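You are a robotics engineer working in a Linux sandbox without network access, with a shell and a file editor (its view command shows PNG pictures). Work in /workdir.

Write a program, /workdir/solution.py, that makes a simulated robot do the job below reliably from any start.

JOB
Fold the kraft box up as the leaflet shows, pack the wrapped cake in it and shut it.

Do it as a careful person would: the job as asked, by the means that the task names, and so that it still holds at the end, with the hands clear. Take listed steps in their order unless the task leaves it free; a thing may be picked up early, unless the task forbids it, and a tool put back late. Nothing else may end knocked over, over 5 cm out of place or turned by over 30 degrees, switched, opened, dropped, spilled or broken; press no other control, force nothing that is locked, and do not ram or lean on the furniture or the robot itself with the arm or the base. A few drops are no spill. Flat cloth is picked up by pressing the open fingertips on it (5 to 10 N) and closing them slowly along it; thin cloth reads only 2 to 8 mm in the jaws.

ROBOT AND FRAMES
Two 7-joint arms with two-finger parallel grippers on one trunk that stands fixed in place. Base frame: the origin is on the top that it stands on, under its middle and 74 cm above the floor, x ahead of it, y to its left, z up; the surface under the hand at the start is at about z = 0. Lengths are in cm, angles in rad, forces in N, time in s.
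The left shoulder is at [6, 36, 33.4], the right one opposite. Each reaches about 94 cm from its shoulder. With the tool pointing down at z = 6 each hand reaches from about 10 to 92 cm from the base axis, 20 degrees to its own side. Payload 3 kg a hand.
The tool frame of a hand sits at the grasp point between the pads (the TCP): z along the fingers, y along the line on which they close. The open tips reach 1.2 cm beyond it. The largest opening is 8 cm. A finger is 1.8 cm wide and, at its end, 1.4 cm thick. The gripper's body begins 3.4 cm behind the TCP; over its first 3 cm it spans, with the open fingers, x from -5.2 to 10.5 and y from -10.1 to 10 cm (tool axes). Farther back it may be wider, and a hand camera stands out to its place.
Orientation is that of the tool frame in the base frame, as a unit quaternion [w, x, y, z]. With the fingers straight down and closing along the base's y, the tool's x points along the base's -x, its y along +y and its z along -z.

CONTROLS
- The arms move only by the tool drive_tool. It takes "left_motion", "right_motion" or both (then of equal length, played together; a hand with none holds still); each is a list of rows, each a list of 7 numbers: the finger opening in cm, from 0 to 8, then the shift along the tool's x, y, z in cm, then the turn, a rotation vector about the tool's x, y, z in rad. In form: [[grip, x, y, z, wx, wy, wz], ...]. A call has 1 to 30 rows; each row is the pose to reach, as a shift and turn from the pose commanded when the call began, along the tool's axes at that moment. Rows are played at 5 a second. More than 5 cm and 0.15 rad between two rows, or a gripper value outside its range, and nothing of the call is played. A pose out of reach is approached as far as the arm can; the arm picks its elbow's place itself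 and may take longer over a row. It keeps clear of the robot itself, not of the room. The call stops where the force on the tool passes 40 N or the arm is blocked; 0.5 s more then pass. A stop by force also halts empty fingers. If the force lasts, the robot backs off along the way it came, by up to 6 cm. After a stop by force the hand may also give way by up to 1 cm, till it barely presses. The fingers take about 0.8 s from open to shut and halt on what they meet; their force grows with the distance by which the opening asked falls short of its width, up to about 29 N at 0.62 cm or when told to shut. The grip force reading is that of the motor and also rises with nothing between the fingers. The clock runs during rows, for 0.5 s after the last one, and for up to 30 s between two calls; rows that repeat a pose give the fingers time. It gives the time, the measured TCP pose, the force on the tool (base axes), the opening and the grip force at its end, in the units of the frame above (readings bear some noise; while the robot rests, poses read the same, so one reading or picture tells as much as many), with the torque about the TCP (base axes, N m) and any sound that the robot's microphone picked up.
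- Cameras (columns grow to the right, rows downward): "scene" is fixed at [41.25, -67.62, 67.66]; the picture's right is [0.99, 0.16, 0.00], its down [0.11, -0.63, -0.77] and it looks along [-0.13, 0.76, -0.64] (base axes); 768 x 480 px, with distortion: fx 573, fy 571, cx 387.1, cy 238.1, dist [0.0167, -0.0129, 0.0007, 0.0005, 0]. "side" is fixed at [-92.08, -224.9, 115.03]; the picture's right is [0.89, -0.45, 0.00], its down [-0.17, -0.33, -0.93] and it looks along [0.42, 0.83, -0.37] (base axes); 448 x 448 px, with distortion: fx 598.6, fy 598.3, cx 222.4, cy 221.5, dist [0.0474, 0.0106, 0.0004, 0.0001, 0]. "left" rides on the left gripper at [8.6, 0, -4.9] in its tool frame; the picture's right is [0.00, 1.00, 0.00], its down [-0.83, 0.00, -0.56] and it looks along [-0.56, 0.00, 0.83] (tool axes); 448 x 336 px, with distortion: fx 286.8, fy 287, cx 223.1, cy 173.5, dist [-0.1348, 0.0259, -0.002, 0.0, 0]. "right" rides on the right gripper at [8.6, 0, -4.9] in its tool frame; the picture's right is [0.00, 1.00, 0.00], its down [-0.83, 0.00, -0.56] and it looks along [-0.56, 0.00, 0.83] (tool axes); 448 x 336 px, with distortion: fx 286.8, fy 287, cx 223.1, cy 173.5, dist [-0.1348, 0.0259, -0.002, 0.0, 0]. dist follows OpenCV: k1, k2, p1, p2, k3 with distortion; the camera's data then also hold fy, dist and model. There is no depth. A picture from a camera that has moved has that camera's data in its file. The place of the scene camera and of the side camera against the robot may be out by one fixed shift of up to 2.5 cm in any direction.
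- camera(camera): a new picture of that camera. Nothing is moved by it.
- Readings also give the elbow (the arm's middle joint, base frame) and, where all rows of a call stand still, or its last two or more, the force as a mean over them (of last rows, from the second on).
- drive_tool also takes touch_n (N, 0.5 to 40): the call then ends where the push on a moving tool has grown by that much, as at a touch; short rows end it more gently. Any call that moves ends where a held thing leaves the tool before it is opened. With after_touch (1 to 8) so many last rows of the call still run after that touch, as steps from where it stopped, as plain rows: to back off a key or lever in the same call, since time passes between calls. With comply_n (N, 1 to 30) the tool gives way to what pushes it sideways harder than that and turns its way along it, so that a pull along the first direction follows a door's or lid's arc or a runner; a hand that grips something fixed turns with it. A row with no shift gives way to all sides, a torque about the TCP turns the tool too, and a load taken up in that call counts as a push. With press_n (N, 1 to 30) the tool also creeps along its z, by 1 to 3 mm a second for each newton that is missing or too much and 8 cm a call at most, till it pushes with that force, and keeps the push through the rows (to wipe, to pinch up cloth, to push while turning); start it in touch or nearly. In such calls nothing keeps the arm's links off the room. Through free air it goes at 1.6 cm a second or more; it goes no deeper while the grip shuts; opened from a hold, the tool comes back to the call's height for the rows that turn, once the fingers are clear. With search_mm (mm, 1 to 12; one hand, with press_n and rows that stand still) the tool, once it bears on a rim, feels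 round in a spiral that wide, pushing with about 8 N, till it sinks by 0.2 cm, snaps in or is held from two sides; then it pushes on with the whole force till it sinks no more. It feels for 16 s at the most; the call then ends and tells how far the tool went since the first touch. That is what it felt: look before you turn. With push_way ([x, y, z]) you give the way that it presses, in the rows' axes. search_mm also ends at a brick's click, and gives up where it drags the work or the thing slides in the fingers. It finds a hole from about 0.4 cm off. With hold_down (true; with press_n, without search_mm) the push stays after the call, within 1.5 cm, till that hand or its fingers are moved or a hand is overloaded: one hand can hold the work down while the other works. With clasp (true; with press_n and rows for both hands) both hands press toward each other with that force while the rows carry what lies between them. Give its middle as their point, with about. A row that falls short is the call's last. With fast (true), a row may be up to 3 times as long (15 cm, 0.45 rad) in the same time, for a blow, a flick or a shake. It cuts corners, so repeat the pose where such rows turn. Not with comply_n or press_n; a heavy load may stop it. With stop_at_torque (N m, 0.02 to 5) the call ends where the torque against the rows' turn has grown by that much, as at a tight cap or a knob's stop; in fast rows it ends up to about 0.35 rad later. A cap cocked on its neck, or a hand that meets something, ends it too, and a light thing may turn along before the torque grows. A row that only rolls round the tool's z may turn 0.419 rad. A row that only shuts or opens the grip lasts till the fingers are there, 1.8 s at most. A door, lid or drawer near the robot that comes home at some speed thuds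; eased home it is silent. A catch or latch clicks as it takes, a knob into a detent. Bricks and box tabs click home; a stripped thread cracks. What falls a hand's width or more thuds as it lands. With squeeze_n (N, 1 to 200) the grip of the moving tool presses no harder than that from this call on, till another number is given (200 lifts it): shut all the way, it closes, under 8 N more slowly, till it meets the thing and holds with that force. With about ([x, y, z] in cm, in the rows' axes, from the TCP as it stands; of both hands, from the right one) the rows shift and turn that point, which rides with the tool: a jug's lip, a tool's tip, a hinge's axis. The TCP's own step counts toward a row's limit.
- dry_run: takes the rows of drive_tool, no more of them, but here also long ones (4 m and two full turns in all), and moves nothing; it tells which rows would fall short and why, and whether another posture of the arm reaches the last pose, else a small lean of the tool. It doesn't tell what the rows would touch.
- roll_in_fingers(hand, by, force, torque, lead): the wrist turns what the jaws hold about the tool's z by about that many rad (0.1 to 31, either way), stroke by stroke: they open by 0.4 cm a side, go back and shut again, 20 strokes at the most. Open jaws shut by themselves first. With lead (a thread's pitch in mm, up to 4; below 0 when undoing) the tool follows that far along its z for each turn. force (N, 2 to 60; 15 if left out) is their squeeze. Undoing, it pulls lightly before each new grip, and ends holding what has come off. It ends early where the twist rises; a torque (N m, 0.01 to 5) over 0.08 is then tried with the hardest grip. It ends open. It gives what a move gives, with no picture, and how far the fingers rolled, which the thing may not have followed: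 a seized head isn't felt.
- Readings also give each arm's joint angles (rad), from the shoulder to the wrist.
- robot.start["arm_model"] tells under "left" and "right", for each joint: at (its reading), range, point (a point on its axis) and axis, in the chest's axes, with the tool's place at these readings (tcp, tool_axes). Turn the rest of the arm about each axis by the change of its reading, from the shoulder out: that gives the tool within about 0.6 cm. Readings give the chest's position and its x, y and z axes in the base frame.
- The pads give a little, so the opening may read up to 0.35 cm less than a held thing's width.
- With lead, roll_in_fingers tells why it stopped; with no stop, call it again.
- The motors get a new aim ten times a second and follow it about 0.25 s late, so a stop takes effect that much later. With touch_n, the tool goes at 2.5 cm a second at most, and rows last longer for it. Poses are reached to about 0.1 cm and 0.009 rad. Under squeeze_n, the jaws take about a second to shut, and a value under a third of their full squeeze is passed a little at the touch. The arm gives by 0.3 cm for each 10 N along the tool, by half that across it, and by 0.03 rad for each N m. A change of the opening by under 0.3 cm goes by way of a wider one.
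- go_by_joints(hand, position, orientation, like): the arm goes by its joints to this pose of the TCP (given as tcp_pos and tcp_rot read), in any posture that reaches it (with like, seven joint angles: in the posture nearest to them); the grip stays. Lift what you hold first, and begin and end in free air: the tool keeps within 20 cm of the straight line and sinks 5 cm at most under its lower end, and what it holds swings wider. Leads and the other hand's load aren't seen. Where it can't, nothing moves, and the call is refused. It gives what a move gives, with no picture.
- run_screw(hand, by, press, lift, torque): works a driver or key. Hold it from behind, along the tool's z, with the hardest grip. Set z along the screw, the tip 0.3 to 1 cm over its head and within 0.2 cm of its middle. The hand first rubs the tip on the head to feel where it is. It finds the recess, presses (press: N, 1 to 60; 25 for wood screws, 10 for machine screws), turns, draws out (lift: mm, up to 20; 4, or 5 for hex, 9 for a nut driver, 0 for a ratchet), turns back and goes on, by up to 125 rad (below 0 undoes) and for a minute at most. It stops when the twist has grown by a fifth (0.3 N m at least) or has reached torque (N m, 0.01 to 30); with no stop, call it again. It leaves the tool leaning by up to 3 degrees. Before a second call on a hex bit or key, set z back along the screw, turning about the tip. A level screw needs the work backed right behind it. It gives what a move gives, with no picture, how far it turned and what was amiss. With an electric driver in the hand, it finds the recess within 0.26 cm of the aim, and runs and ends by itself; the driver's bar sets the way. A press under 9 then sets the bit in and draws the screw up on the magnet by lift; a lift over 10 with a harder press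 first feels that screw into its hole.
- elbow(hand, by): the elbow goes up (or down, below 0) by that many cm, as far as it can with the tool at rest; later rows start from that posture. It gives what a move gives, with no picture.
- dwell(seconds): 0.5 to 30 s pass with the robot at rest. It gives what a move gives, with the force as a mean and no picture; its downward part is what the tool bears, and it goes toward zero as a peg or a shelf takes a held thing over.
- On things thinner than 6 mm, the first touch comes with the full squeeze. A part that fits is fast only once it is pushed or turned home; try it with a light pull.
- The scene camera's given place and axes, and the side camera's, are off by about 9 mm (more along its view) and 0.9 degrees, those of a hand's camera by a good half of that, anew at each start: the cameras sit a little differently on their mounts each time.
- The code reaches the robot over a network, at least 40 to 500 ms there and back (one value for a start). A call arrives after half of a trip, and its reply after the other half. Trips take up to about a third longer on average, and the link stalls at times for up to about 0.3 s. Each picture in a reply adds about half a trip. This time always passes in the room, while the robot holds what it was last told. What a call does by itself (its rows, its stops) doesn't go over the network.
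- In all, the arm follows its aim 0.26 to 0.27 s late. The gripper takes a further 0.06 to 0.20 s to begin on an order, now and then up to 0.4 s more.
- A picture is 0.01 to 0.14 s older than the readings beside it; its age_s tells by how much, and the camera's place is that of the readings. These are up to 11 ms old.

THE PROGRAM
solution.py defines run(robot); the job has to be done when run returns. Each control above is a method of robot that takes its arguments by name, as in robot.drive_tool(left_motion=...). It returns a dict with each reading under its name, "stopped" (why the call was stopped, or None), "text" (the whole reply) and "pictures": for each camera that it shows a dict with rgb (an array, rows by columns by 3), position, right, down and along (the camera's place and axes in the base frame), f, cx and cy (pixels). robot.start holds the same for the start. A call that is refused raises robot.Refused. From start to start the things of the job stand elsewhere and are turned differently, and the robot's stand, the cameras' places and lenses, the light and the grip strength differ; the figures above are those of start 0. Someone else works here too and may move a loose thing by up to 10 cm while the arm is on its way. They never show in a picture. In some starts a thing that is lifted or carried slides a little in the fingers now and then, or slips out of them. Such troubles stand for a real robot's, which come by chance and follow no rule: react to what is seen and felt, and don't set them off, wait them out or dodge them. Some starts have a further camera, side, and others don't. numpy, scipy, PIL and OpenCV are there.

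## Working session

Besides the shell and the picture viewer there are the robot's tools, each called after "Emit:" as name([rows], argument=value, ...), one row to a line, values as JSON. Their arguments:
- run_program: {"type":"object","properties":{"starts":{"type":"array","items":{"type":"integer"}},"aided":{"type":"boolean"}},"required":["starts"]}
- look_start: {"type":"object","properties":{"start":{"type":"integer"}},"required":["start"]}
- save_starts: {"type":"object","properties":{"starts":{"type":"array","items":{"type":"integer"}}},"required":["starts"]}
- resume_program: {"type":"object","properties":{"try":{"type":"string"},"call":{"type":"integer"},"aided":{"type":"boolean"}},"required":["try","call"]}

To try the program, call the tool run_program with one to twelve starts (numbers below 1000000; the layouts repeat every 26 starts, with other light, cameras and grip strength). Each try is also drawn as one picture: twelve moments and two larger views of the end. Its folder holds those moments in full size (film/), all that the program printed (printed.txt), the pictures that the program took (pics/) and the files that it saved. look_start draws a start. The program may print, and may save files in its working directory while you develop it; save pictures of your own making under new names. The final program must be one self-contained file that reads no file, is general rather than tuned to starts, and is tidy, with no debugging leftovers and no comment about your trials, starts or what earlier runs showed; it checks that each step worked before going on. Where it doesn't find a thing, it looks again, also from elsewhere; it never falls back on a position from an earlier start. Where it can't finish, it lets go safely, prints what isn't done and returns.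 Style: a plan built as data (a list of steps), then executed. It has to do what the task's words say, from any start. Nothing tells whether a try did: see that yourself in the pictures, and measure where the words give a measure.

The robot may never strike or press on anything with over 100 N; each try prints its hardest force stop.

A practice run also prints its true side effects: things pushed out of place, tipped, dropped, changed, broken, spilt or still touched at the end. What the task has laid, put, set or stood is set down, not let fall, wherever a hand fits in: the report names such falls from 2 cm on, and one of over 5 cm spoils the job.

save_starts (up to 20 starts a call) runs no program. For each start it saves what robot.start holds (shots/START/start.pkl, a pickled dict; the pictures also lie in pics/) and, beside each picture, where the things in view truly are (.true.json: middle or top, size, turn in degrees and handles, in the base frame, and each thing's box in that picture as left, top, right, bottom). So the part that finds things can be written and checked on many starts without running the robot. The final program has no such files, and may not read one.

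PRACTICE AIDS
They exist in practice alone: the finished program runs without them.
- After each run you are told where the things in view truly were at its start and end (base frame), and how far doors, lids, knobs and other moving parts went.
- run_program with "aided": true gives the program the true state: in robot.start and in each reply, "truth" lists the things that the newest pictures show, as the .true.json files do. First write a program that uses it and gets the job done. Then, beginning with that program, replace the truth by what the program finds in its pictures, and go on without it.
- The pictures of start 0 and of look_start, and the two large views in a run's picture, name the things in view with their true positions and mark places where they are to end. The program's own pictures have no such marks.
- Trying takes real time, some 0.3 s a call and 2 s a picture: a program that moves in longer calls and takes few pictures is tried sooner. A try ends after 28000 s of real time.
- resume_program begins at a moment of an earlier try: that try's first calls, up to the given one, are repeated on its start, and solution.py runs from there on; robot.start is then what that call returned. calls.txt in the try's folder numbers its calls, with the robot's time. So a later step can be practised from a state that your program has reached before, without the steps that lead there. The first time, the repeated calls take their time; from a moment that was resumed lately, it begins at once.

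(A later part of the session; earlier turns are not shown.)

Emit:
run_program(starts=[54,61,64,72,57,29,33,34,37,39,41,44], aided=true)

```text
start 54: the program ran to its end; ended at 1315 s after 682 calls; force stops 3, the hardest at 59 N; side effects: kraft flap is still touched; kraft left side is still touched; kraft left inner is still touched; picture: runs/067_start54/film.png
truly, at the start (base frame, cm): kraft box middle [11.3, -17.8, 0.1], turned 115.0 degrees; wrapped cake middle [11.5, 18.1, 2.7], turned 95.0 degrees; kraft box inside top [10.9, -18.0, 0.2], turned 115.0 degrees; kraft box left inner wall middle [19.5, -35.9, 0.1], turned to 0.0 degrees (shut 90.0, open 0.0); kraft box left wall top middle [17.9, -32.4, 0.1], turned to 0.0 degrees (shut 90.0, open 0.0); kraft box left front ear middle [24.5, -24.0, 0.1], turned to -0.0 degrees (shut 90.0, open 0.0); kraft box left outer wall middle [16.3, -28.9, 0.1], turned to -0.0 degrees (shut 90.0, open 0.0)
truly, at the end (base frame, cm): kraft box middle [18.9, -7.5, 0.1], turned -151.0 degrees; wrapped cake middle [11.5, 18.1, 2.7], turned 95.0 degrees; kraft box inside top [19.1, -7.9, 0.2], turned -151.0 degrees; kraft box left wall top middle [26.4, -3.4, 7.6], turned to 5.6 degrees (shut 90.0, open 0.0); kraft box left inner wall middle [23.4, -5.1, 6.7], turned to 101.4 degrees (shut 90.0, open 0.0); kraft box left outer wall middle [26.4, -3.4, 3.7], turned to 90.1 degrees (shut 90.0, open 0.0); kraft box tuck flap middle [28.0, -24.0, 15.4], turned to 50.0 degrees (shut 90.0, open 0.0); kraft box left back ear middle [27.4, -7.4, 3.9], turned to 107.2 degrees (shut 90.0, open 0.0); kraft box left front ear middle [23.2, -0.6, 3.7], turned to 116.1 degrees (shut 90.0, open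 0.0); kraft box back wall middle [22.1, -13.3, 3.7], turned to 81.9 degrees (shut 90.0, open 0.0); kraft box front wall middle [15.8, -1.9, 3.7], turned to 85.2 degrees (shut 90.0, open 0.0); kraft box lid middle [25.0, -18.5, 9.7], turned to -57.2 degrees (shut 90.0, open 0.0); kraft box left lid wing middle [34.3, -13.6, 9.5], turned to -6.8 degrees (shut 90.0, open 0.0); kraft box right front ear middle [9.5, -8.5, 3.8], turned to 81.3 degrees (shut 90.0, open 0.0); kraft box right back ear middle [13.0, -15.3, 3.9], turned to 77.7 degrees (shut 90.0, open 0.0); kraft box right lid wing middle [16.0, -23.8, 9.4], turned to -8.9 degrees (shut 90.0, open 0.0)
truly, parts that move: kraft box left inner wall turns from 90 (shut) to 0 (open) degrees: 0 at the start, 0 to 123.7 on the way, 101.4 at the end; kraft box left wall top turns from 90 (shut) to 0 (open) degrees: 0 at the start, -7.8 to 68.4 on the way, 5.6 at the end; kraft box left front ear turns from 90 (shut) to 0 (open) degrees: -0 at the start, -34.5 to 139.8 on the way, 116.1 at the end; kraft box left outer wall turns from 90 (shut) to 0 (open) degrees: -0 at the start, -1.4 to 92.7 on the way, 90.1 at the end; kraft box right inner wall turns from 90 (shut) to 0 (open) degrees: 0 at the start, 0 to 119.3 on the way, 67.9 at the end; kraft box right wall top turns from 90 (shut) to 0 (open) degrees: 0 at the start, 0 to 76.3 on the way, 38.9 at the end; kraft box right outer wall turns from 90 (shut) to 0 (open) degrees: 0 at the start, -0.8 to 90.9 on the way, 39.1 at the end; kraft box right front ear turns from 90 (shut) to 0 (open) degrees: -0 at the start, -25.3 to 139.8 on the way, 81.3 at the end

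start 61: the program ran to its end; ended at 1373 s after 683 calls; force stops 2, the hardest at 43 N; side effects: none; picture: runs/067_start61/film.png
truly, at the start (base frame, cm): kraft box middle [18.1, 8.8, 0.1], turned -59.0 degrees; wrapped cake middle [21.5, -27.0, 2.7], turned -89.0 degrees; kraft box inside top [18.4, 9.1, 0.2], turned -59.0 degrees; box leaflet middle [59.7, 2.7, 13.3], turned -99.0 degrees; kraft box tuck flap middle [42.5, 23.7, 0.1], turned to -0.0 degrees (shut 90.0, open 0.0); kraft box right lid wing middle [40.1, 9.9, 0.1], turned to 0.0 degrees (shut 90.0, open 0.0); kraft box lid middle [34.5, 18.9, 0.1], turned to -0.0 degrees (shut 90.0, open 0.0); kraft box left lid wing middle [29.2, 27.9, 0.1], turned to 0.0 degrees (shut 90.0, open 0.0); kraft box right inner wall middle [28.4, -8.1, 0.1], turned to 0.0 degrees (shut 90.0, open 0.0); kraft box right back ear middle [32.0, 4.3, 0.1], turned to 0.0 degrees (shut 90.0, open 0.0); kraft box back wall middle [26.4, 13.9, 0.1], turned to -0.0 degrees (shut 90.0, open 0.0); cake tray middle [21.5, -27.0, 0.6], turned -89.0 degrees
truly, at the end (base frame, cm): kraft box middle [40.4, 16.6, 0.1], turned 166.0 degrees; wrapped cake middle [40.3, 16.7, 2.5], turned -103.0 degrees; kraft box inside top [40.3, 16.2, 0.2], turned 166.0 degrees; yellow t-shirt middle [30.0, -59.3, 1.1]; kraft box right wall top middle [32.3, 18.6, 7.3], turned to 88.1 degrees (shut 90.0, open 0.0); kraft box right front ear middle [33.1, 21.8, 3.6], turned to 89.6 degrees (shut 90.0, open 0.0); kraft box front wall middle [41.9, 22.6, 3.7], turned to 89.6 degrees (shut 90.0, open 0.0); kraft box tuck flap middle [41.8, 22.1, 3.6], turned to 84.0 degrees (shut 90.0, open 0.0); cake tray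 middle [21.5, -27.1, 0.6], turned -89.0 degrees; red t-shirt middle [9.0, -59.3, 1.1]; kraft box right outer wall middle [32.1, 18.6, 3.7], turned to 89.6 degrees (shut 90.0, open 0.0); kraft box right inner wall middle [32.6, 18.5, 3.8], turned to 91.4 degrees (shut 90.0, open 0.0); kraft box right lid wing middle [32.9, 17.9, 4.3], turned to 92.4 degrees (shut 90.0, open 0.0); kraft box lid middle [40.3, 16.1, 7.1], turned to 95.3 degrees (shut 90.0, open 0.0)
truly, parts that move: kraft box tuck flap turns from 90 (shut) to 0 (open) degrees: -0 at the start, -0 to 112.8 on the way, 84 at the end; kraft box right lid wing turns from 90 (shut) to 0 (open) degrees: 0 at the start, -12.1 to 159.1 on the way, 92.4 at the end; kraft box lid turns from 90 (shut) to 0 (open) degrees: -0 at the start, -137.3 to 95.3 on the way, 95.3 at the end; kraft box left lid wing turns from 90 (shut) to 0 (open) degrees: 0 at the start, -20.6 to 158 on the way, 91.1 at the end; kraft box right inner wall turns from 90 (shut) to 0 (open) degrees: 0 at the start, 0 to 108.6 on the way, 91.4 at the end; kraft box right back ear turns from 90 (shut) to 0 (open) degrees: 0 at the start, -5.4 to 130.3 on the way, 89.5 at the end; kraft box back wall turns from 90 (shut) to 0 (open) degrees: -0 at the start, -0.1 to 141.3 on the way, 86.7 at the end; kraft box left back ear turns from 90 (shut) to 0 (open) degrees: 0 at the start, -13.9 to 131.6 on the way, 89.5 at the end

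start 64: the program ran to its end; ended at 1076 s after 497 calls; force stops 0; side effects: none; picture: runs/067_start64/film.png
truly, at the start (base frame, cm): kraft box middle [12.6, 15.0, 0.1], turned 104.0 degrees; wrapped cake middle [18.3, 59.0, 2.7], turned -164.0 degrees; kraft box inside top [12.2, 14.9, 0.2], turned 104.0 degrees; yellow t-shirt middle [0.0, 89.3, 1.1]; red t-shirt middle [21.0, 89.3, 1.1]; cake tray middle [18.3, 59.0, 0.6], turned -164.0 degrees; kraft box left front ear middle [24.5, 6.6, 0.1], turned to -0.0 degrees (shut 90.0, open 0.0); kraft box front wall middle [22.0, 17.3, 0.1], turned to 0.0 degrees (shut 90.0, open 0.0)
truly, at the end (base frame, cm): kraft box middle [30.8, 19.7, 4.1], turned -174.0 degrees; wrapped cake middle [15.3, -2.8, 2.3], turned -106.0 degrees; kraft box inside top [30.8, 19.3, 3.9], turned -174.0 degrees; kraft box right wall top middle [22.9, 14.1, 9.5], turned to 87.4 degrees (shut 90.0, open 0.0); kraft box right front ear middle [22.4, 19.2, 9.3], turned to 89.5 degrees (shut 90.0, open 0.0); kraft box front wall middle [30.5, 22.2, 11.0], turned to 84.8 degrees (shut 90.0, open 0.0); kraft box right inner wall middle [23.0, 16.5, 6.9], turned to 92.0 degrees (shut 90.0, open 0.0); kraft box right outer wall middle [22.4, 16.5, 6.8], turned to 89.6 degrees (shut 90.0, open 0.0); kraft box right back ear middle [22.9, 13.9, 4.5], turned to 89.5 degrees (shut 90.0, open 0.0); kraft box left wall top middle [39.6, 15.8, 9.5], turned to 88.5 degrees (shut 90.0, open 0.0); kraft box tuck flap middle [33.1, -3.4, 1.7], turned to 54.3 degrees (shut 90.0, open 0.0); kraft box left front ear middle [39.1, 20.9, 9.2], turned to 89.5 degrees (shut 90.0, open 0.0); kraft box left inner wall middle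 [39.1, 18.1, 6.8], turned to 90.9 degrees (shut 90.0, open 0.0); kraft box left outer wall middle [39.6, 18.2, 6.8], turned to 89.6 degrees (shut 90.0, open 0.0); kraft box lid middle [32.3, 4.8, 2.7], turned to -71.9 degrees (shut 90.0, open 0.0); kraft box left lid wing middle [42.6, 6.1, 1.9], turned to -15.6 degrees (shut 90.0, open 0.0)
truly, parts that move: kraft box left front ear turns from 90 (shut) to 0 (open) degrees: -0 at the start, -35.1 to 140.2 on the way, 89.5 at the end; kraft box front wall turns from 90 (shut) to 0 (open) degrees: 0 at the start, 0 to 150.6 on the way, 84.8 at the end; kraft box right front ear turns from 90 (shut) to 0 (open) degrees: -0 at the start, -35.4 to 138.4 on the way, 89.5 at the end; kraft box right inner wall turns from 90 (shut) to 0 (open) degrees: 0 at the start, -0.2 to 109.3 on the way, 92 at the end; kraft box right wall top turns from 90 (shut) to 0 (open) degrees: 0 at the start, -0.2 to 87.9 on the way, 87.4 at the end; kraft box right outer wall turns from 90 (shut) to 0 (open) degrees: 0 at the start, -1.4 to 90.5 on the way, 89.6 at the end; kraft box left outer wall turns from 90 (shut) to 0 (open) degrees: -0 at the start, -0.6 to 90.3 on the way, 89.6 at the end; kraft box left wall top turns from 90 (shut) to 0 (open) degrees: 0 at the start, -0.1 to 94.4 on the way, 88.5 at the end

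start 72: the program ran to its end; ended at 1258 s after 585 calls; force stops 0; side effects: none; picture: runs/067_start72/film.png
truly, at the start (base frame, cm): kraft box middle [19.0, 20.9, 0.1], turned 101.0 degrees; wrapped cake middle [12.1, 62.0, 2.7], turned 121.0 degrees; kraft box inside top [18.6, 20.8, 0.2], turned 101.0 degrees; yellow t-shirt middle [0.0, 89.3, 1.1]; cake tray middle [12.1, 62.0, 0.6], turned 121.0 degrees; red t-shirt middle [21.0, 89.3, 1.1]; kraft box left front ear middle [30.5, 11.9, 0.1], turned to -0.0 degrees (shut 90.0, open 0.0)
truly, at the end (base frame, cm): kraft box middle [23.8, -6.1, 0.1], turned -131.0 degrees; wrapped cake middle [24.0, -6.0, 2.5], turned -42.0 degrees; kraft box inside top [24.1, -6.4, 0.2], turned -131.0 degrees; cake tray middle [12.1, 62.0, 0.6], turned 121.0 degrees
truly, parts that move: kraft box left front ear turns from 90 (shut) to 0 (open) degrees: -0 at the start, -35.2 to 139.8 on the way, 89.6 at the end; kraft box right front ear turns from 90 (shut) to 0 (open) degrees: -0 at the start, -29.1 to 139.9 on the way, 89.6 at the end; kraft box right inner wall turns from 90 (shut) to 0 (open) degrees: 0 at the start, 0 to 107.6 on the way, 91 at the end; kraft box right wall top turns from 90 (shut) to 0 (open) degrees: 0 at the start, 0 to 94.1 on the way, 88.5 at the end; kraft box right outer wall turns from 90 (shut) to 0 (open) degrees: 0 at the start, -0.8 to 90.3 on the way, 89.6 at the end; kraft box front wall turns from 90 (shut) to 0 (open) degrees: 0 at the start, 0 to 153.5 on the way, 90 at the end; kraft box right back ear turns from 90 (shut) to 0 (open) degrees: 0 at the start, -3.4 to 135.8 on the way, 89.5 at the end; kraft box left outer wall turns from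 90 (shut) to 0 (open) degrees: -0 at the start, -1.3 to 90.6 on the way, 89.6 at the end

start 57: the program ran to its end; ended at 1302 s after 625 calls; force stops 0; side effects: none; picture: runs/067_start57/film.png
truly, at the start (base frame, cm): kraft box middle [13.3, 17.0, 0.1], turned 72.0 degrees; wrapped cake middle [15.7, 59.2, 2.7], turned -117.0 degrees; kraft box inside top [12.9, 17.2, 0.2], turned 72.0 degrees; red t-shirt middle [16.0, 84.3, 1.1]; yellow t-shirt middle [-5.0, 84.3, 1.1]; kraft box front wall middle [22.4, 14.0, 0.1], turned to 0.0 degrees (shut 90.0, open 0.0); kraft box right front ear middle [25.8, 24.6, 0.1], turned to -0.0 degrees (shut 90.0, open 0.0); cake tray middle [15.7, 59.2, 0.6], turned -117.0 degrees; kraft box left front ear middle [18.9, 3.6, 0.1], turned to -0.0 degrees (shut 90.0, open 0.0); kraft box right outer wall middle [17.0, 28.6, 0.1], turned to 0.0 degrees (shut 90.0, open 0.0); kraft box right wall top middle [18.2, 32.3, 0.1], turned to 0.0 degrees (shut 90.0, open 0.0)
truly, at the end (base frame, cm): kraft box middle [21.5, -7.7, 0.1], turned -110.0 degrees; wrapped cake middle [21.5, -8.0, 2.5], turned 161.0 degrees; kraft box inside top [21.9, -7.8, 0.2], turned -110.0 degrees; cake tray middle [15.7, 59.2, 0.6], turned -117.0 degrees
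truly, parts that move: kraft box front wall turns from 90 (shut) to 0 (open) degrees: 0 at the start, 0 to 152.5 on the way, 89.5 at the end; kraft box right front ear turns from 90 (shut) to 0 (open) degrees: -0 at the start, -32.9 to 139.9 on the way, 89.6 at the end; kraft box left front ear turns from 90 (shut) to 0 (open) degrees: -0 at the start, -27.6 to 138.6 on the way, 89.6 at the end; kraft box right outer wall turns from 90 (shut) to 0 (open) degrees: 0 at the start, -0.1 to 90.4 on the way, 89.6 at the end; kraft box right wall top turns from 90 (shut) to 0 (open) degrees: 0 at the start, -0.1 to 90.8 on the way, 88.2 at the end; kraft box right inner wall turns from 90 (shut) to 0 (open) degrees: 0 at the start, -0.1 to 111.5 on the way, 91.2 at the end; kraft box left outer wall turns from 90 (shut) to 0 (open) degrees: -0 at the start, -1 to 90.5 on the way, 89.6 at the end; kraft box left wall top turns from 90 (shut) to 0 (open) degrees: 0 at the start, -0.1 to 89.7 on the way, 87.6 at the end

start 29: the program ran to its end; ended at 1220 s after 541 calls; force stops 5, the hardest at 50 N; side effects: none; picture: runs/067_start29/film.png
truly, at the start (base frame, cm): kraft box middle [13.9, 5.8, 0.1], turned -97.0 degrees; wrapped cake middle [24.4, -24.1, 2.7], turned -86.0 degrees; kraft box inside top [14.3, 5.8, 0.2], turned -97.0 degrees; box leaflet middle [60.0, 5.9, 13.3], turned -81.0 degrees; kraft box tuck flap middle [42.3, 2.5, 0.1], turned to -0.0 degrees (shut 90.0, open 0.0); kraft box left lid wing middle [34.4, 14.0, 0.1], turned to 0.0 degrees (shut 90.0, open 0.0); kraft box right lid wing middle [32.0, -6.9, 0.1], turned to 0.0 degrees (shut 90.0, open 0.0); cake tray middle [24.4, -24.1, 0.6], turned -86.0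 degrees; kraft box lid middle [33.1, 3.5, 0.1], turned to -0.0 degrees (shut 90.0, open 0.0); kraft box left back ear middle [24.7, 15.7, 0.1], turned to 0.0 degrees (shut 90.0, open 0.0); kraft box right back ear middle [22.1, -6.3, 0.1], turned to 0.0 degrees (shut 90.0, open 0.0)
truly, at the end (base frame, cm): kraft box middle [25.1, 2.1, 0.1], turned -128.0 degrees; wrapped cake middle [42.9, -31.3, 2.3], turned -131.0 degrees; kraft box inside top [25.4, 1.8, 0.2], turned -128.0 degrees; kraft box tuck flap middle [41.0, -10.5, 10.9], turned to 50.5 degrees (shut 90.0, open 0.0); cake tray middle [24.5, -23.9, 0.6], turned -87.0 degrees; kraft box right lid wing middle [28.4, -13.8, 8.4], turned to 12.2 degrees (shut 90.0, open 0.0); kraft box lid middle [34.8, -5.6, 7.8], turned to -82.6 degrees (shut 90.0, open 0.0); yellow t-shirt middle [30.0, -59.3, 1.1]; kraft box right back ear middle [22.7, -6.7, 3.7], turned to 89.5 degrees (shut 90.0, open 0.0); kraft box back wall middle [30.0, -1.8, 3.7], turned to 87.2 degrees (shut 90.0, open 0.0); kraft box left lid wing middle [41.4, 2.4, 7.0], turned to -16.8 degrees (shut 90.0, open 0.0); kraft box right wall top middle [19.9, -4.5, 7.3], turned to 88.2 degrees (shut 90.0, open 0.0); kraft box right outer wall middle [19.8, -4.7, 3.7], turned to 89.6 degrees (shut 90.0, open 0.0); kraft box right inner wall middle [20.1, -4.2, 3.8], turned to 91.2 degrees (shut 90.0, open 0.0); kraft box right front ear middle [17.0, -2.2, 3.8], turned to 89.5 degrees (shut 90.0, open 0.0); kraft box left back ear middle [33.1, 6.5, 3.7], turned to 89.5 degrees (shut 90.0, open 0.0)
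truly, parts that move: kraft box tuck flap turns from 90 (shut) to 0 (open) degrees: -0 at the start, -0 to 105.8 on the way, 50.5 at the end; kraft box left lid wing turns from 90 (shut) to 0 (open) degrees: 0 at the start, -37 to 0.6 on the way, -16.8 at the end; kraft box right lid wing turns from 90 (shut) to 0 (open) degrees: 0 at the start, -18.2 to 16.9 on the way, 12.2 at the end; kraft box lid turns from 90 (shut) to 0 (open) degrees: -0 at the start, -140 to 7.8 on the way, -82.6 at the end; kraft box left back ear turns from 90 (shut) to 0 (open) degrees: 0 at the start, -6.4 to 137.4 on the way, 89.5 at the end; kraft box right back ear turns from 90 (shut) to 0 (open) degrees: 0 at the start, -6.4 to 132.5 on the way, 89.5 at the end; kraft box left inner wall turns from 90 (shut) to 0 (open) degrees: 0 at the start, -0.1 to 110 on the way, 91.2 at the end; kraft box left wall top turns from 90 (shut) to 0 (open) degrees: 0 at the start, 0 to 94.8 on the way, 88.2 at the end

start 33: the program ran to its end; ended at 188 s after 84 calls; force stops 0; side effects: none; picture: runs/067_start33/film.png
truly, at the start (base frame, cm): kraft box middle [10.7, -17.4, 0.1], turned 100.0 degrees; wrapped cake middle [19.2, 17.6, 2.7], turned -173.0 degrees; kraft box inside top [10.3, -17.5, 0.2], turned 100.0 degrees; kraft box left inner wall middle [14.1, -36.9, 0.1], turned to 0.0 degrees (shut 90.0, open 0.0); kraft box left front ear middle [22.0, -26.7, 0.1], turned to -0.0 degrees (shut 90.0, open 0.0); kraft box left wall top middle [13.4, -33.2, 0.1], turned to 0.0 degrees (shut 90.0, open 0.0); kraft box left outer wall middle [12.8, -29.4, 0.1], turned to -0.0 degrees (shut 90.0, open 0.0)
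truly, at the end (base frame, cm): kraft box middle [20.7, -15.7, 0.1], turned 102.0 degrees; wrapped cake middle [19.2, 17.7, 2.7], turned -173.0 degrees; kraft box inside top [20.3, -15.8, 0.2], turned 102.0 degrees; kraft box left inner wall middle [24.7, -35.1, 0.1], turned to 0.0 degrees (shut 90.0, open 0.0); kraft box left wall top middle [23.9, -31.4, 0.1], turned to 0.0 degrees (shut 90.0, open 0.0); kraft box back wall middle [11.2, -17.6, 0.1], turned to 0.0 degrees (shut 90.0, open 0.0); kraft box right back ear middle [9.1, -6.7, 0.1], turned to 0.1 degrees (shut 90.0, open 0.0); kraft box right outer wall middle [18.2, -3.7, 0.1], turned to 0.0 degrees (shut 90.0, open 0.0); kraft box left back ear middle [13.6, -28.4, 0.1], turned to 0.1 degrees (shut 90.0, open 0.0); kraft box left outer wall middle [23.1, -27.6, 0.1], turned to 0.0 degrees (shut 90.0, open 0.0); kraft box front wall middle [30.1, -13.7, 0.1], turned to 0.1 degrees (shut 90.0, open 0.0); kraft box left front ear middle [32.2, -24.6, 0.1], turned to 0.0 degrees (shut 90.0, open 0.0); kraft box lid middle [1.8, -19.6, 0.1], turned to -0.0 degrees (shut 90.0, open 0.0); kraft box right wall top middle [17.5, 0.0, 0.1], turned to 0.0 degrees (shut 90.0, open 0.0); kraft box right front ear middle [27.8, -2.9, 0.1], turned to 0.0 degrees (shut 90.0, open 0.0); kraft box right lid wing middle [-0.4, -9.3, 0.1], turned to 0.0 degrees (shut 90.0, open 0.0)
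truly, parts that move: kraft box left inner wall turns from 90 (shut) to 0 (open) degrees: 0 at the start, 0 to 0 on the way, 0 at the end; kraft box left front ear turns from 90 (shut) to 0 (open) degrees: -0 at the start, -0 to -0 on the way, 0 at the end; kraft box left wall top turns from 90 (shut) to 0 (open) degrees: 0 at the start, 0 to 0 on the way, 0 at the end; kraft box left outer wall turns from 90 (shut) to 0 (open) degrees: -0 at the start, -0 to -0 on the way, 0 at the end; kraft box right inner wall turns from 90 (shut) to 0 (open) degrees: 0 at the start, 0 to 0 on the way, -0 at the end; kraft box right wall top turns from 90 (shut) to 0 (open) degrees: 0 at the start, 0 to 0 on the way, 0 at the end; kraft box right outer wall turns from 90 (shut) to 0 (open) degrees: 0 at the start, 0 to 0 on the way, 0 at the end; kraft box right back ear turns from 90 (shut) to 0 (open) degrees: 0 at the start, 0 to 0.1 on the way, 0.1 at the end

start 34: the program ran to its end; ended at 1162 s after 564 calls; force stops 6, the hardest at 40 N; side effects: layer cake is still touched; picture: runs/067_start34/film.png
truly, at the start (base frame, cm): kraft box middle [18.6, 23.5, 0.1], turned 94.0 degrees; wrapped cake middle [8.6, 69.0, 2.7], turned -117.0 degrees; kraft box inside top [18.2, 23.5, 0.2], turned 94.0 degrees; cake tray middle [8.6, 69.0, 0.6], turned -117.0 degrees; yellow t-shirt middle [0.0, 99.3, 1.1]; red t-shirt middle [21.0, 99.3, 1.1]; kraft box left front ear middle [29.0, 13.2, 0.1], turned to -0.0 degrees (shut 90.0, open 0.0)
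truly, at the end (base frame, cm): kraft box middle [25.6, 9.6, 0.1], turned -117.0 degrees; wrapped cake middle [23.5, 9.9, 2.5], turned -25.0 degrees; kraft box inside top [25.9, 9.4, 0.2], turned -117.0 degrees; kraft box front wall middle [20.2, 12.3, 3.7], turned to 91.1 degrees (shut 90.0, open 0.0); kraft box left front ear middle [26.5, 18.5, 3.5], turned to 89.6 degrees (shut 90.0, open 0.0); kraft box right front ear middle [18.8, 3.6, 3.5], turned to 89.6 degrees (shut 90.0, open 0.0); kraft box left inner wall middle [29.3, 16.7, 3.8], turned to 91.6 degrees (shut 90.0, open 0.0); kraft box left wall top middle [29.4, 17.0, 7.3], turned to 87.8 degrees (shut 90.0, open 0.0); kraft box right inner wall middle [21.8, 2.4, 3.8], turned to 92.3 degrees (shut 90.0, open 0.0); kraft box right wall top middle [21.7, 2.1, 7.3], turned to 87.1 degrees (shut 90.0, open 0.0); kraft box left outer wall middle [29.5, 17.2, 3.7], turned to 89.6 degrees (shut 90.0, open 0.0); kraft box right outer wall middle [21.6, 1.9, 3.7], turned to 89.6 degrees (shut 90.0, open 0.0); kraft box back wall middle [31.3, 6.6, 3.7], turned to 85.0 degrees (shut 90.0, open 0.0); kraft box left back ear middle [32.7, 15.3, 3.8], turned to 89.5 degrees (shut 90.0, open 0.0); kraft box right back ear middle [25.0, 0.4, 3.8], turned to 89.5 degrees (shut 90.0, open 0.0); kraft box lid middle [36.9, 3.7, 7.2], turned to -85.9 degrees (shut 90.0, open 0.0)
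truly, parts that move: kraft box left front ear turns from 90 (shut) to 0 (open) degrees: -0 at the start, -35.5 to 139.9 on the way, 89.6 at the end; kraft box right front ear turns from 90 (shut) to 0 (open) degrees: -0 at the start, -35.4 to 140.1 on the way, 89.6 at the end; kraft box right inner wall turns from 90 (shut) to 0 (open) degrees: 0 at the start, -0.1 to 116.4 on the way, 92.3 at the end; kraft box right wall top turns from 90 (shut) to 0 (open) degrees: 0 at the start, 0 to 88.1 on the way, 87.1 at the end; kraft box right outer wall turns from 90 (shut) to 0 (open) degrees: 0 at the start, -0.7 to 90.5 on the way, 89.6 at the end; kraft box front wall turns from 90 (shut) to 0 (open) degrees: 0 at the start, 0 to 151.5 on the way, 91.1 at the end; kraft box left outer wall turns from 90 (shut) to 0 (open) degrees: -0 at the start, -0.5 to 90.3 on the way, 89.6 at the end; kraft box left wall top turns from 90 (shut) to 0 (open) degrees: 0 at the start, 0 to 94.2 on the way, 87.8 at the end

start 37: the program ran to its end; ended at 99 s after 50 calls; force stops 0; side effects: none; picture: runs/067_start37/film.png
truly, at the start (base frame, cm): kraft box middle [8.7, -18.4, 0.1], turned 98.0 degrees; wrapped cake middle [13.9, 19.2, 2.7], turned -124.0 degrees; kraft box inside top [8.3, -18.4, 0.2], turned 98.0 degrees; kraft box left inner wall middle [11.4, -38.0, 0.1], turned to 0.0 degrees (shut 90.0, open 0.0); kraft box left front ear middle [19.7, -28.0, 0.1], turned to -0.0 degrees (shut 90.0, open 0.0); kraft box left wall top middle [10.9, -34.2, 0.1], turned to 0.0 degrees (shut 90.0, open 0.0)
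truly, at the end (base frame, cm): kraft box middle [8.7, -18.4, 0.1], turned 98.0 degrees; wrapped cake middle [13.9, 19.2, 2.7], turned -124.0 degrees; kraft box inside top [8.3, -18.4, 0.2], turned 98.0 degrees; kraft box right outer wall middle [7.0, -6.3, 0.1], turned to 0.0 degrees (shut 90.0, open 0.0); kraft box back wall middle [-0.9, -19.7, 0.1], turned to -0.0 degrees (shut 90.0, open 0.0); kraft box front wall middle [18.3, -17.0, 0.1], turned to 0.0 degrees (shut 90.0, open 0.0); kraft box right back ear middle [-2.3, -8.7, 0.1], turned to 0.0 degrees (shut 90.0, open 0.0); kraft box right wall top middle [6.5, -2.5, 0.1], turned to 0.0 degrees (shut 90.0, open 0.0); kraft box right front ear middle [16.6, -6.1, 0.1], turned to -0.0 degrees (shut 90.0, open 0.0); kraft box left outer wall middle [10.4, -30.5, 0.1], turned to -0.0 degrees (shut 90.0, open 0.0); kraft box right inner wall middle [6.0, 1.3, 0.1], turned to 0.0 degrees (shut 90.0, open 0.0); kraft box left front ear middle [19.7, -28.0, 0.1], turned to -0.0 degrees (shut 90.0, open 0.0); kraft box lid middle [-10.4, -21.0, 0.1], turned to -0.0 degrees (shut 90.0, open 0.0); kraft box left wall top middle [10.9, -34.2, 0.1], turned to 0.0 degrees (shut 90.0, open 0.0); kraft box right lid wing middle [-11.9, -10.6, 0.1], turned to 0.0 degrees (shut 90.0, open 0.0); kraft box left lid wing middle [-9.0, -31.4, 0.1], turned to 0.0 degrees (shut 90.0, open 0.0)
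truly, parts that move: kraft box left inner wall turns from 90 (shut) to 0 (open) degrees: 0 at the start, 0 to 0 on the way, 0 at the end; kraft box left front ear turns from 90 (shut) to 0 (open) degrees: -0 at the start, -0 to -0 on the way, -0 at the end; kraft box left wall top turns from 90 (shut) to 0 (open) degrees: 0 at the start, 0 to 0 on the way, 0 at the end; kraft box right inner wall turns from 90 (shut) to 0 (open) degrees: 0 at the start, 0 to 0 on the way, 0 at the end; kraft box right wall top turns from 90 (shut) to 0 (open) degrees: 0 at the start, 0 to 0 on the way, 0 at the end; kraft box right outer wall turns from 90 (shut) to 0 (open) degrees: 0 at the start, 0 to 0 on the way, 0 at the end; kraft box right front ear turns from 90 (shut) to 0 (open) degrees: -0 at the start, -0 to -0 on the way, -0 at the end; kraft box right back ear turns from 90 (shut) to 0 (open) degrees: 0 at the start, 0 to 0 on the way, 0 at the end

start 39: the program ran to its end; ended at 1333 s after 644 calls; force stops 1, the hardest at 40 N; side effects: none; picture: runs/067_start39/film.png
truly, at the start (base frame, cm): kraft box middle [13.1, -14.9, 0.1], turned -96.0 degrees; wrapped cake middle [20.2, -59.1, 2.7], turned -130.0 degrees; kraft box inside top [13.5, -14.9, 0.2], turned -96.0 degrees; box leaflet middle [57.1, -17.8, 13.3], turned -106.0 degrees; red t-shirt middle [9.0, -89.3, 1.1]; kraft box tuck flap middle [41.5, -17.7, 0.1], turned to -0.0 degrees (shut 90.0, open 0.0); cake tray middle [20.2, -59.1, 0.6], turned -130.0 degrees; kraft box left lid wing middle [33.4, -6.4, 0.1], turned to 0.0 degrees (shut 90.0, open 0.0); yellow t-shirt middle [30.0, -89.3, 1.1]; kraft box lid middle [32.3, -16.8, 0.1], turned to -0.0 degrees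 (shut 90.0, open 0.0)
truly, at the end (base frame, cm): kraft box middle [40.7, 31.6, 0.1], turned -173.0 degrees; kraft box inside top [40.8, 31.2, 0.2], turned -173.0 degrees; kraft box right wall top middle [32.4, 30.5, 7.3], turned to 87.3 degrees (shut 90.0, open 0.0); kraft box lid middle [40.8, 31.3, 7.1], turned to 93.1 degrees (shut 90.0, open 0.0); kraft box front wall middle [39.9, 37.6, 3.7], turned to 90.1 degrees (shut 90.0, open 0.0); kraft box tuck flap middle [40.0, 37.3, 3.6], turned to 86.4 degrees (shut 90.0, open 0.0); kraft box right front ear middle [32.0, 33.8, 3.5], turned to 89.6 degrees (shut 90.0, open 0.0); kraft box right lid wing middle [33.2, 30.3, 4.3], turned to 92.2 degrees (shut 90.0, open 0.0); kraft box right inner wall middle [32.7, 30.5, 3.8], turned to 92.1 degrees (shut 90.0, open 0.0); kraft box left wall top middle [49.0, 32.6, 7.3], turned to 89.5 degrees (shut 90.0, open 0.0); kraft box right outer wall middle [32.2, 30.4, 3.7], turned to 89.6 degrees (shut 90.0, open 0.0); kraft box left front ear middle [48.6, 36.0, 3.5], turned to 89.6 degrees (shut 90.0, open 0.0); kraft box right back ear middle [32.9, 27.1, 3.6], turned to 89.5 degrees (shut 90.0, open 0.0); kraft box left lid wing middle [48.3, 32.3, 4.3], turned to 94.2 degrees (shut 90.0, open 0.0); cake tray middle [20.2, -59.1, 0.6], turned -130.0 degrees; kraft box left inner wall middle [48.8, 32.6, 3.8], turned to 89.9 degrees (shut 90.0, open 0.0)
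truly, parts that move: kraft box tuck flap turns from 90 (shut) to 0 (open) degrees: -0 at the start, -0 to 113.6 on the way, 86.4 at the end; kraft box left lid wing turns from 90 (shut) to 0 (open) degrees: 0 at the start, -28.1 to 164 on the way, 94.2 at the end; kraft box lid turns from 90 (shut) to 0 (open) degrees: -0 at the start, -137.2 to 93.1 on the way, 93.1 at the end; kraft box right lid wing turns from 90 (shut) to 0 (open) degrees: 0 at the start, -18.5 to 159.5 on the way, 92.2 at the end; kraft box right back ear turns from 90 (shut) to 0 (open) degrees: 0 at the start, -4 to 130.5 on the way, 89.5 at the end; kraft box right inner wall turns from 90 (shut) to 0 (open) degrees: 0 at the start, -0.1 to 114.3 on the way, 92.1 at the end; kraft box right wall top turns from 90 (shut) to 0 (open) degrees: 0 at the start, 0 to 88 on the way, 87.3 at the end; kraft box left back ear turns from 90 (shut) to 0 (open) degrees: 0 at the start, -4 to 134.8 on the way, 89.5 at the end

start 41: the program ran to its end; ended at 75 s after 41 calls; force stops 0; side effects: none; picture: runs/067_start41/film.png
truly, at the start (base frame, cm): kraft box middle [20.3, 26.8, 0.1], turned 88.0 degrees; wrapped cake middle [19.1, 66.3, 2.7], turned -131.0 degrees; kraft box inside top [19.9, 26.8, 0.2], turned 88.0 degrees; cake tray middle [19.1, 66.3, 0.6], turned -131.0 degrees; yellow t-shirt middle [0.0, 99.3, 1.1]; red t-shirt middle [21.0, 99.3, 1.1]; kraft box left front ear middle [29.6, 15.5, 0.1], turned to -0.0 degrees (shut 90.0, open 0.0)
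truly, at the end (base frame, cm): kraft box middle [20.3, 26.8, 0.1], turned 88.0 degrees; wrapped cake middle [19.1, 66.3, 2.7], turned -131.0 degrees; kraft box inside top [19.9, 26.8, 0.2], turned 88.0 degrees; kraft box left back ear middle [10.5, 16.0, 0.1], turned to 0.0 degrees (shut 90.0, open 0.0); kraft box left wall top middle [19.9, 10.8, 0.1], turned to 0.0 degrees (shut 90.0, open 0.0); kraft box left inner wall middle [19.8, 7.0, 0.1], turned to 0.0 degrees (shut 90.0, open 0.0); kraft box left outer wall middle [20.0, 14.6, 0.1], turned to -0.0 degrees (shut 90.0, open 0.0); kraft box left lid wing middle [0.7, 16.8, 0.1], turned to 0.0 degrees (shut 90.0, open 0.0); kraft box back wall middle [10.6, 27.1, 0.1], turned to -0.0 degrees (shut 90.0, open 0.0); kraft box lid middle [1.0, 27.3, 0.1], turned to -0.0 degrees (shut 90.0, open 0.0); kraft box left front ear middle [29.6, 15.5, 0.1], turned to -0.0 degrees (shut 90.0, open 0.0); kraft box tuck flap middle [-8.2, 27.6, 0.1], turned to -0.0 degrees (shut 90.0, open 0.0); kraft box front wall middle [30.0, 26.6, 0.1], turned to 0.0 degrees (shut 90.0, open 0.0); kraft box right back ear middle [11.1, 38.1, 0.1], turned to 0.0 degrees (shut 90.0, open 0.0); kraft box right outer wall middle [20.6, 39.0, 0.1], turned to 0.0 degrees (shut 90.0, open 0.0); box leaflet middle [-27.4, 16.2, 13.3], turned 94.0 degrees
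truly, parts that move: kraft box left front ear turns from 90 (shut) to 0 (open) degrees: -0 at the start, -0 to -0 on the way, -0 at the end; kraft box right front ear turns from 90 (shut) to 0 (open) degrees: -0 at the start, -0 to -0 on the way, -0 at the end; kraft box right inner wall turns from 90 (shut) to 0 (open) degrees: 0 at the start, 0 to 0 on the way, 0 at the end; kraft box right wall top turns from 90 (shut) to 0 (open) degrees: 0 at the start, 0 to 0 on the way, 0 at the end; kraft box right outer wall turns from 90 (shut) to 0 (open) degrees: 0 at the start, 0 to 0 on the way, 0 at the end; kraft box front wall turns from 90 (shut) to 0 (open) degrees: 0 at the start, 0 to 0 on the way, 0 at the end; kraft box right back ear turns from 90 (shut) to 0 (open) degrees: 0 at the start, 0 to 0 on the way, 0 at the end; kraft box back wall turns from 90 (shut) to 0 (open) degrees: -0 at the start, -0 to -0 on the way, -0 at the end

start 44: the program ran to its end; ended at 1186 s after 617 calls; force stops 0; side effects: none; picture: runs/067_start44/film.png
truly, at the start (base frame, cm): kraft box middle [13.2, 18.0, 0.1], turned -74.0 degrees; wrapped cake middle [26.5, -28.6, 2.7], turned -156.0 degrees; kraft box inside top [13.6, 18.1, 0.2], turned -74.0 degrees; box leaflet middle [56.1, 7.7, 13.3], turned -89.0 degrees; kraft box tuck flap middle [40.7, 25.8, 0.1], turned to -0.0 degrees (shut 90.0, open 0.0); kraft box left lid wing middle [29.0, 33.4, 0.1], turned to 0.0 degrees (shut 90.0, open 0.0); kraft box right lid wing middle [34.7, 13.2, 0.1], turned to 0.0 degrees (shut 90.0, open 0.0); kraft box lid middle [31.8, 23.3, 0.1], turned to -0.0 degrees (shut 90.0, open 0.0)
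truly, at the end (base frame, cm): kraft box middle [35.5, -0.2, 0.1], turned -172.0 degrees; wrapped cake middle [35.6, 0.1, 2.5], turned -82.0 degrees; kraft box inside top [35.6, -0.6, 0.2], turned -172.0 degrees; yellow t-shirt middle [30.0, -59.3, 1.1]; cake tray middle [26.5, -28.6, 0.6], turned -156.0 degrees; red t-shirt middle [9.0, -59.3, 1.1]
truly, parts that move: kraft box tuck flap turns from 90 (shut) to 0 (open) degrees: -0 at the start, -0 to 113.4 on the way, 82 at the end; kraft box left lid wing turns from 90 (shut) to 0 (open) degrees: 0 at the start, -21.8 to 160.4 on the way, 92.6 at the end; kraft box right lid wing turns from 90 (shut) to 0 (open) degrees: 0 at the start, -12.5 to 161.3 on the way, 93.1 at the end; kraft box lid turns from 90 (shut) to 0 (open) degrees: -0 at the start, -137 to 97.1 on the way, 97.1 at the end; kraft box left back ear turns from 90 (shut) to 0 (open) degrees: 0 at the start, -3.9 to 135.8 on the way, 89.5 at the end; kraft box left inner wall turns from 90 (shut) to 0 (open) degrees: 0 at the start, -0.1 to 113.6 on the way, 92.9 at the end; kraft box left outer wall turns from 90 (shut) to 0 (open) degrees: -0 at the start, -0.8 to 91.1 on the way, 89.6 at the end; kraft box back wall turns from 90 (shut) to 0 (open) degrees: -0 at the start, -0.1 to 140.9 on the way, 84.9 at the end
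```

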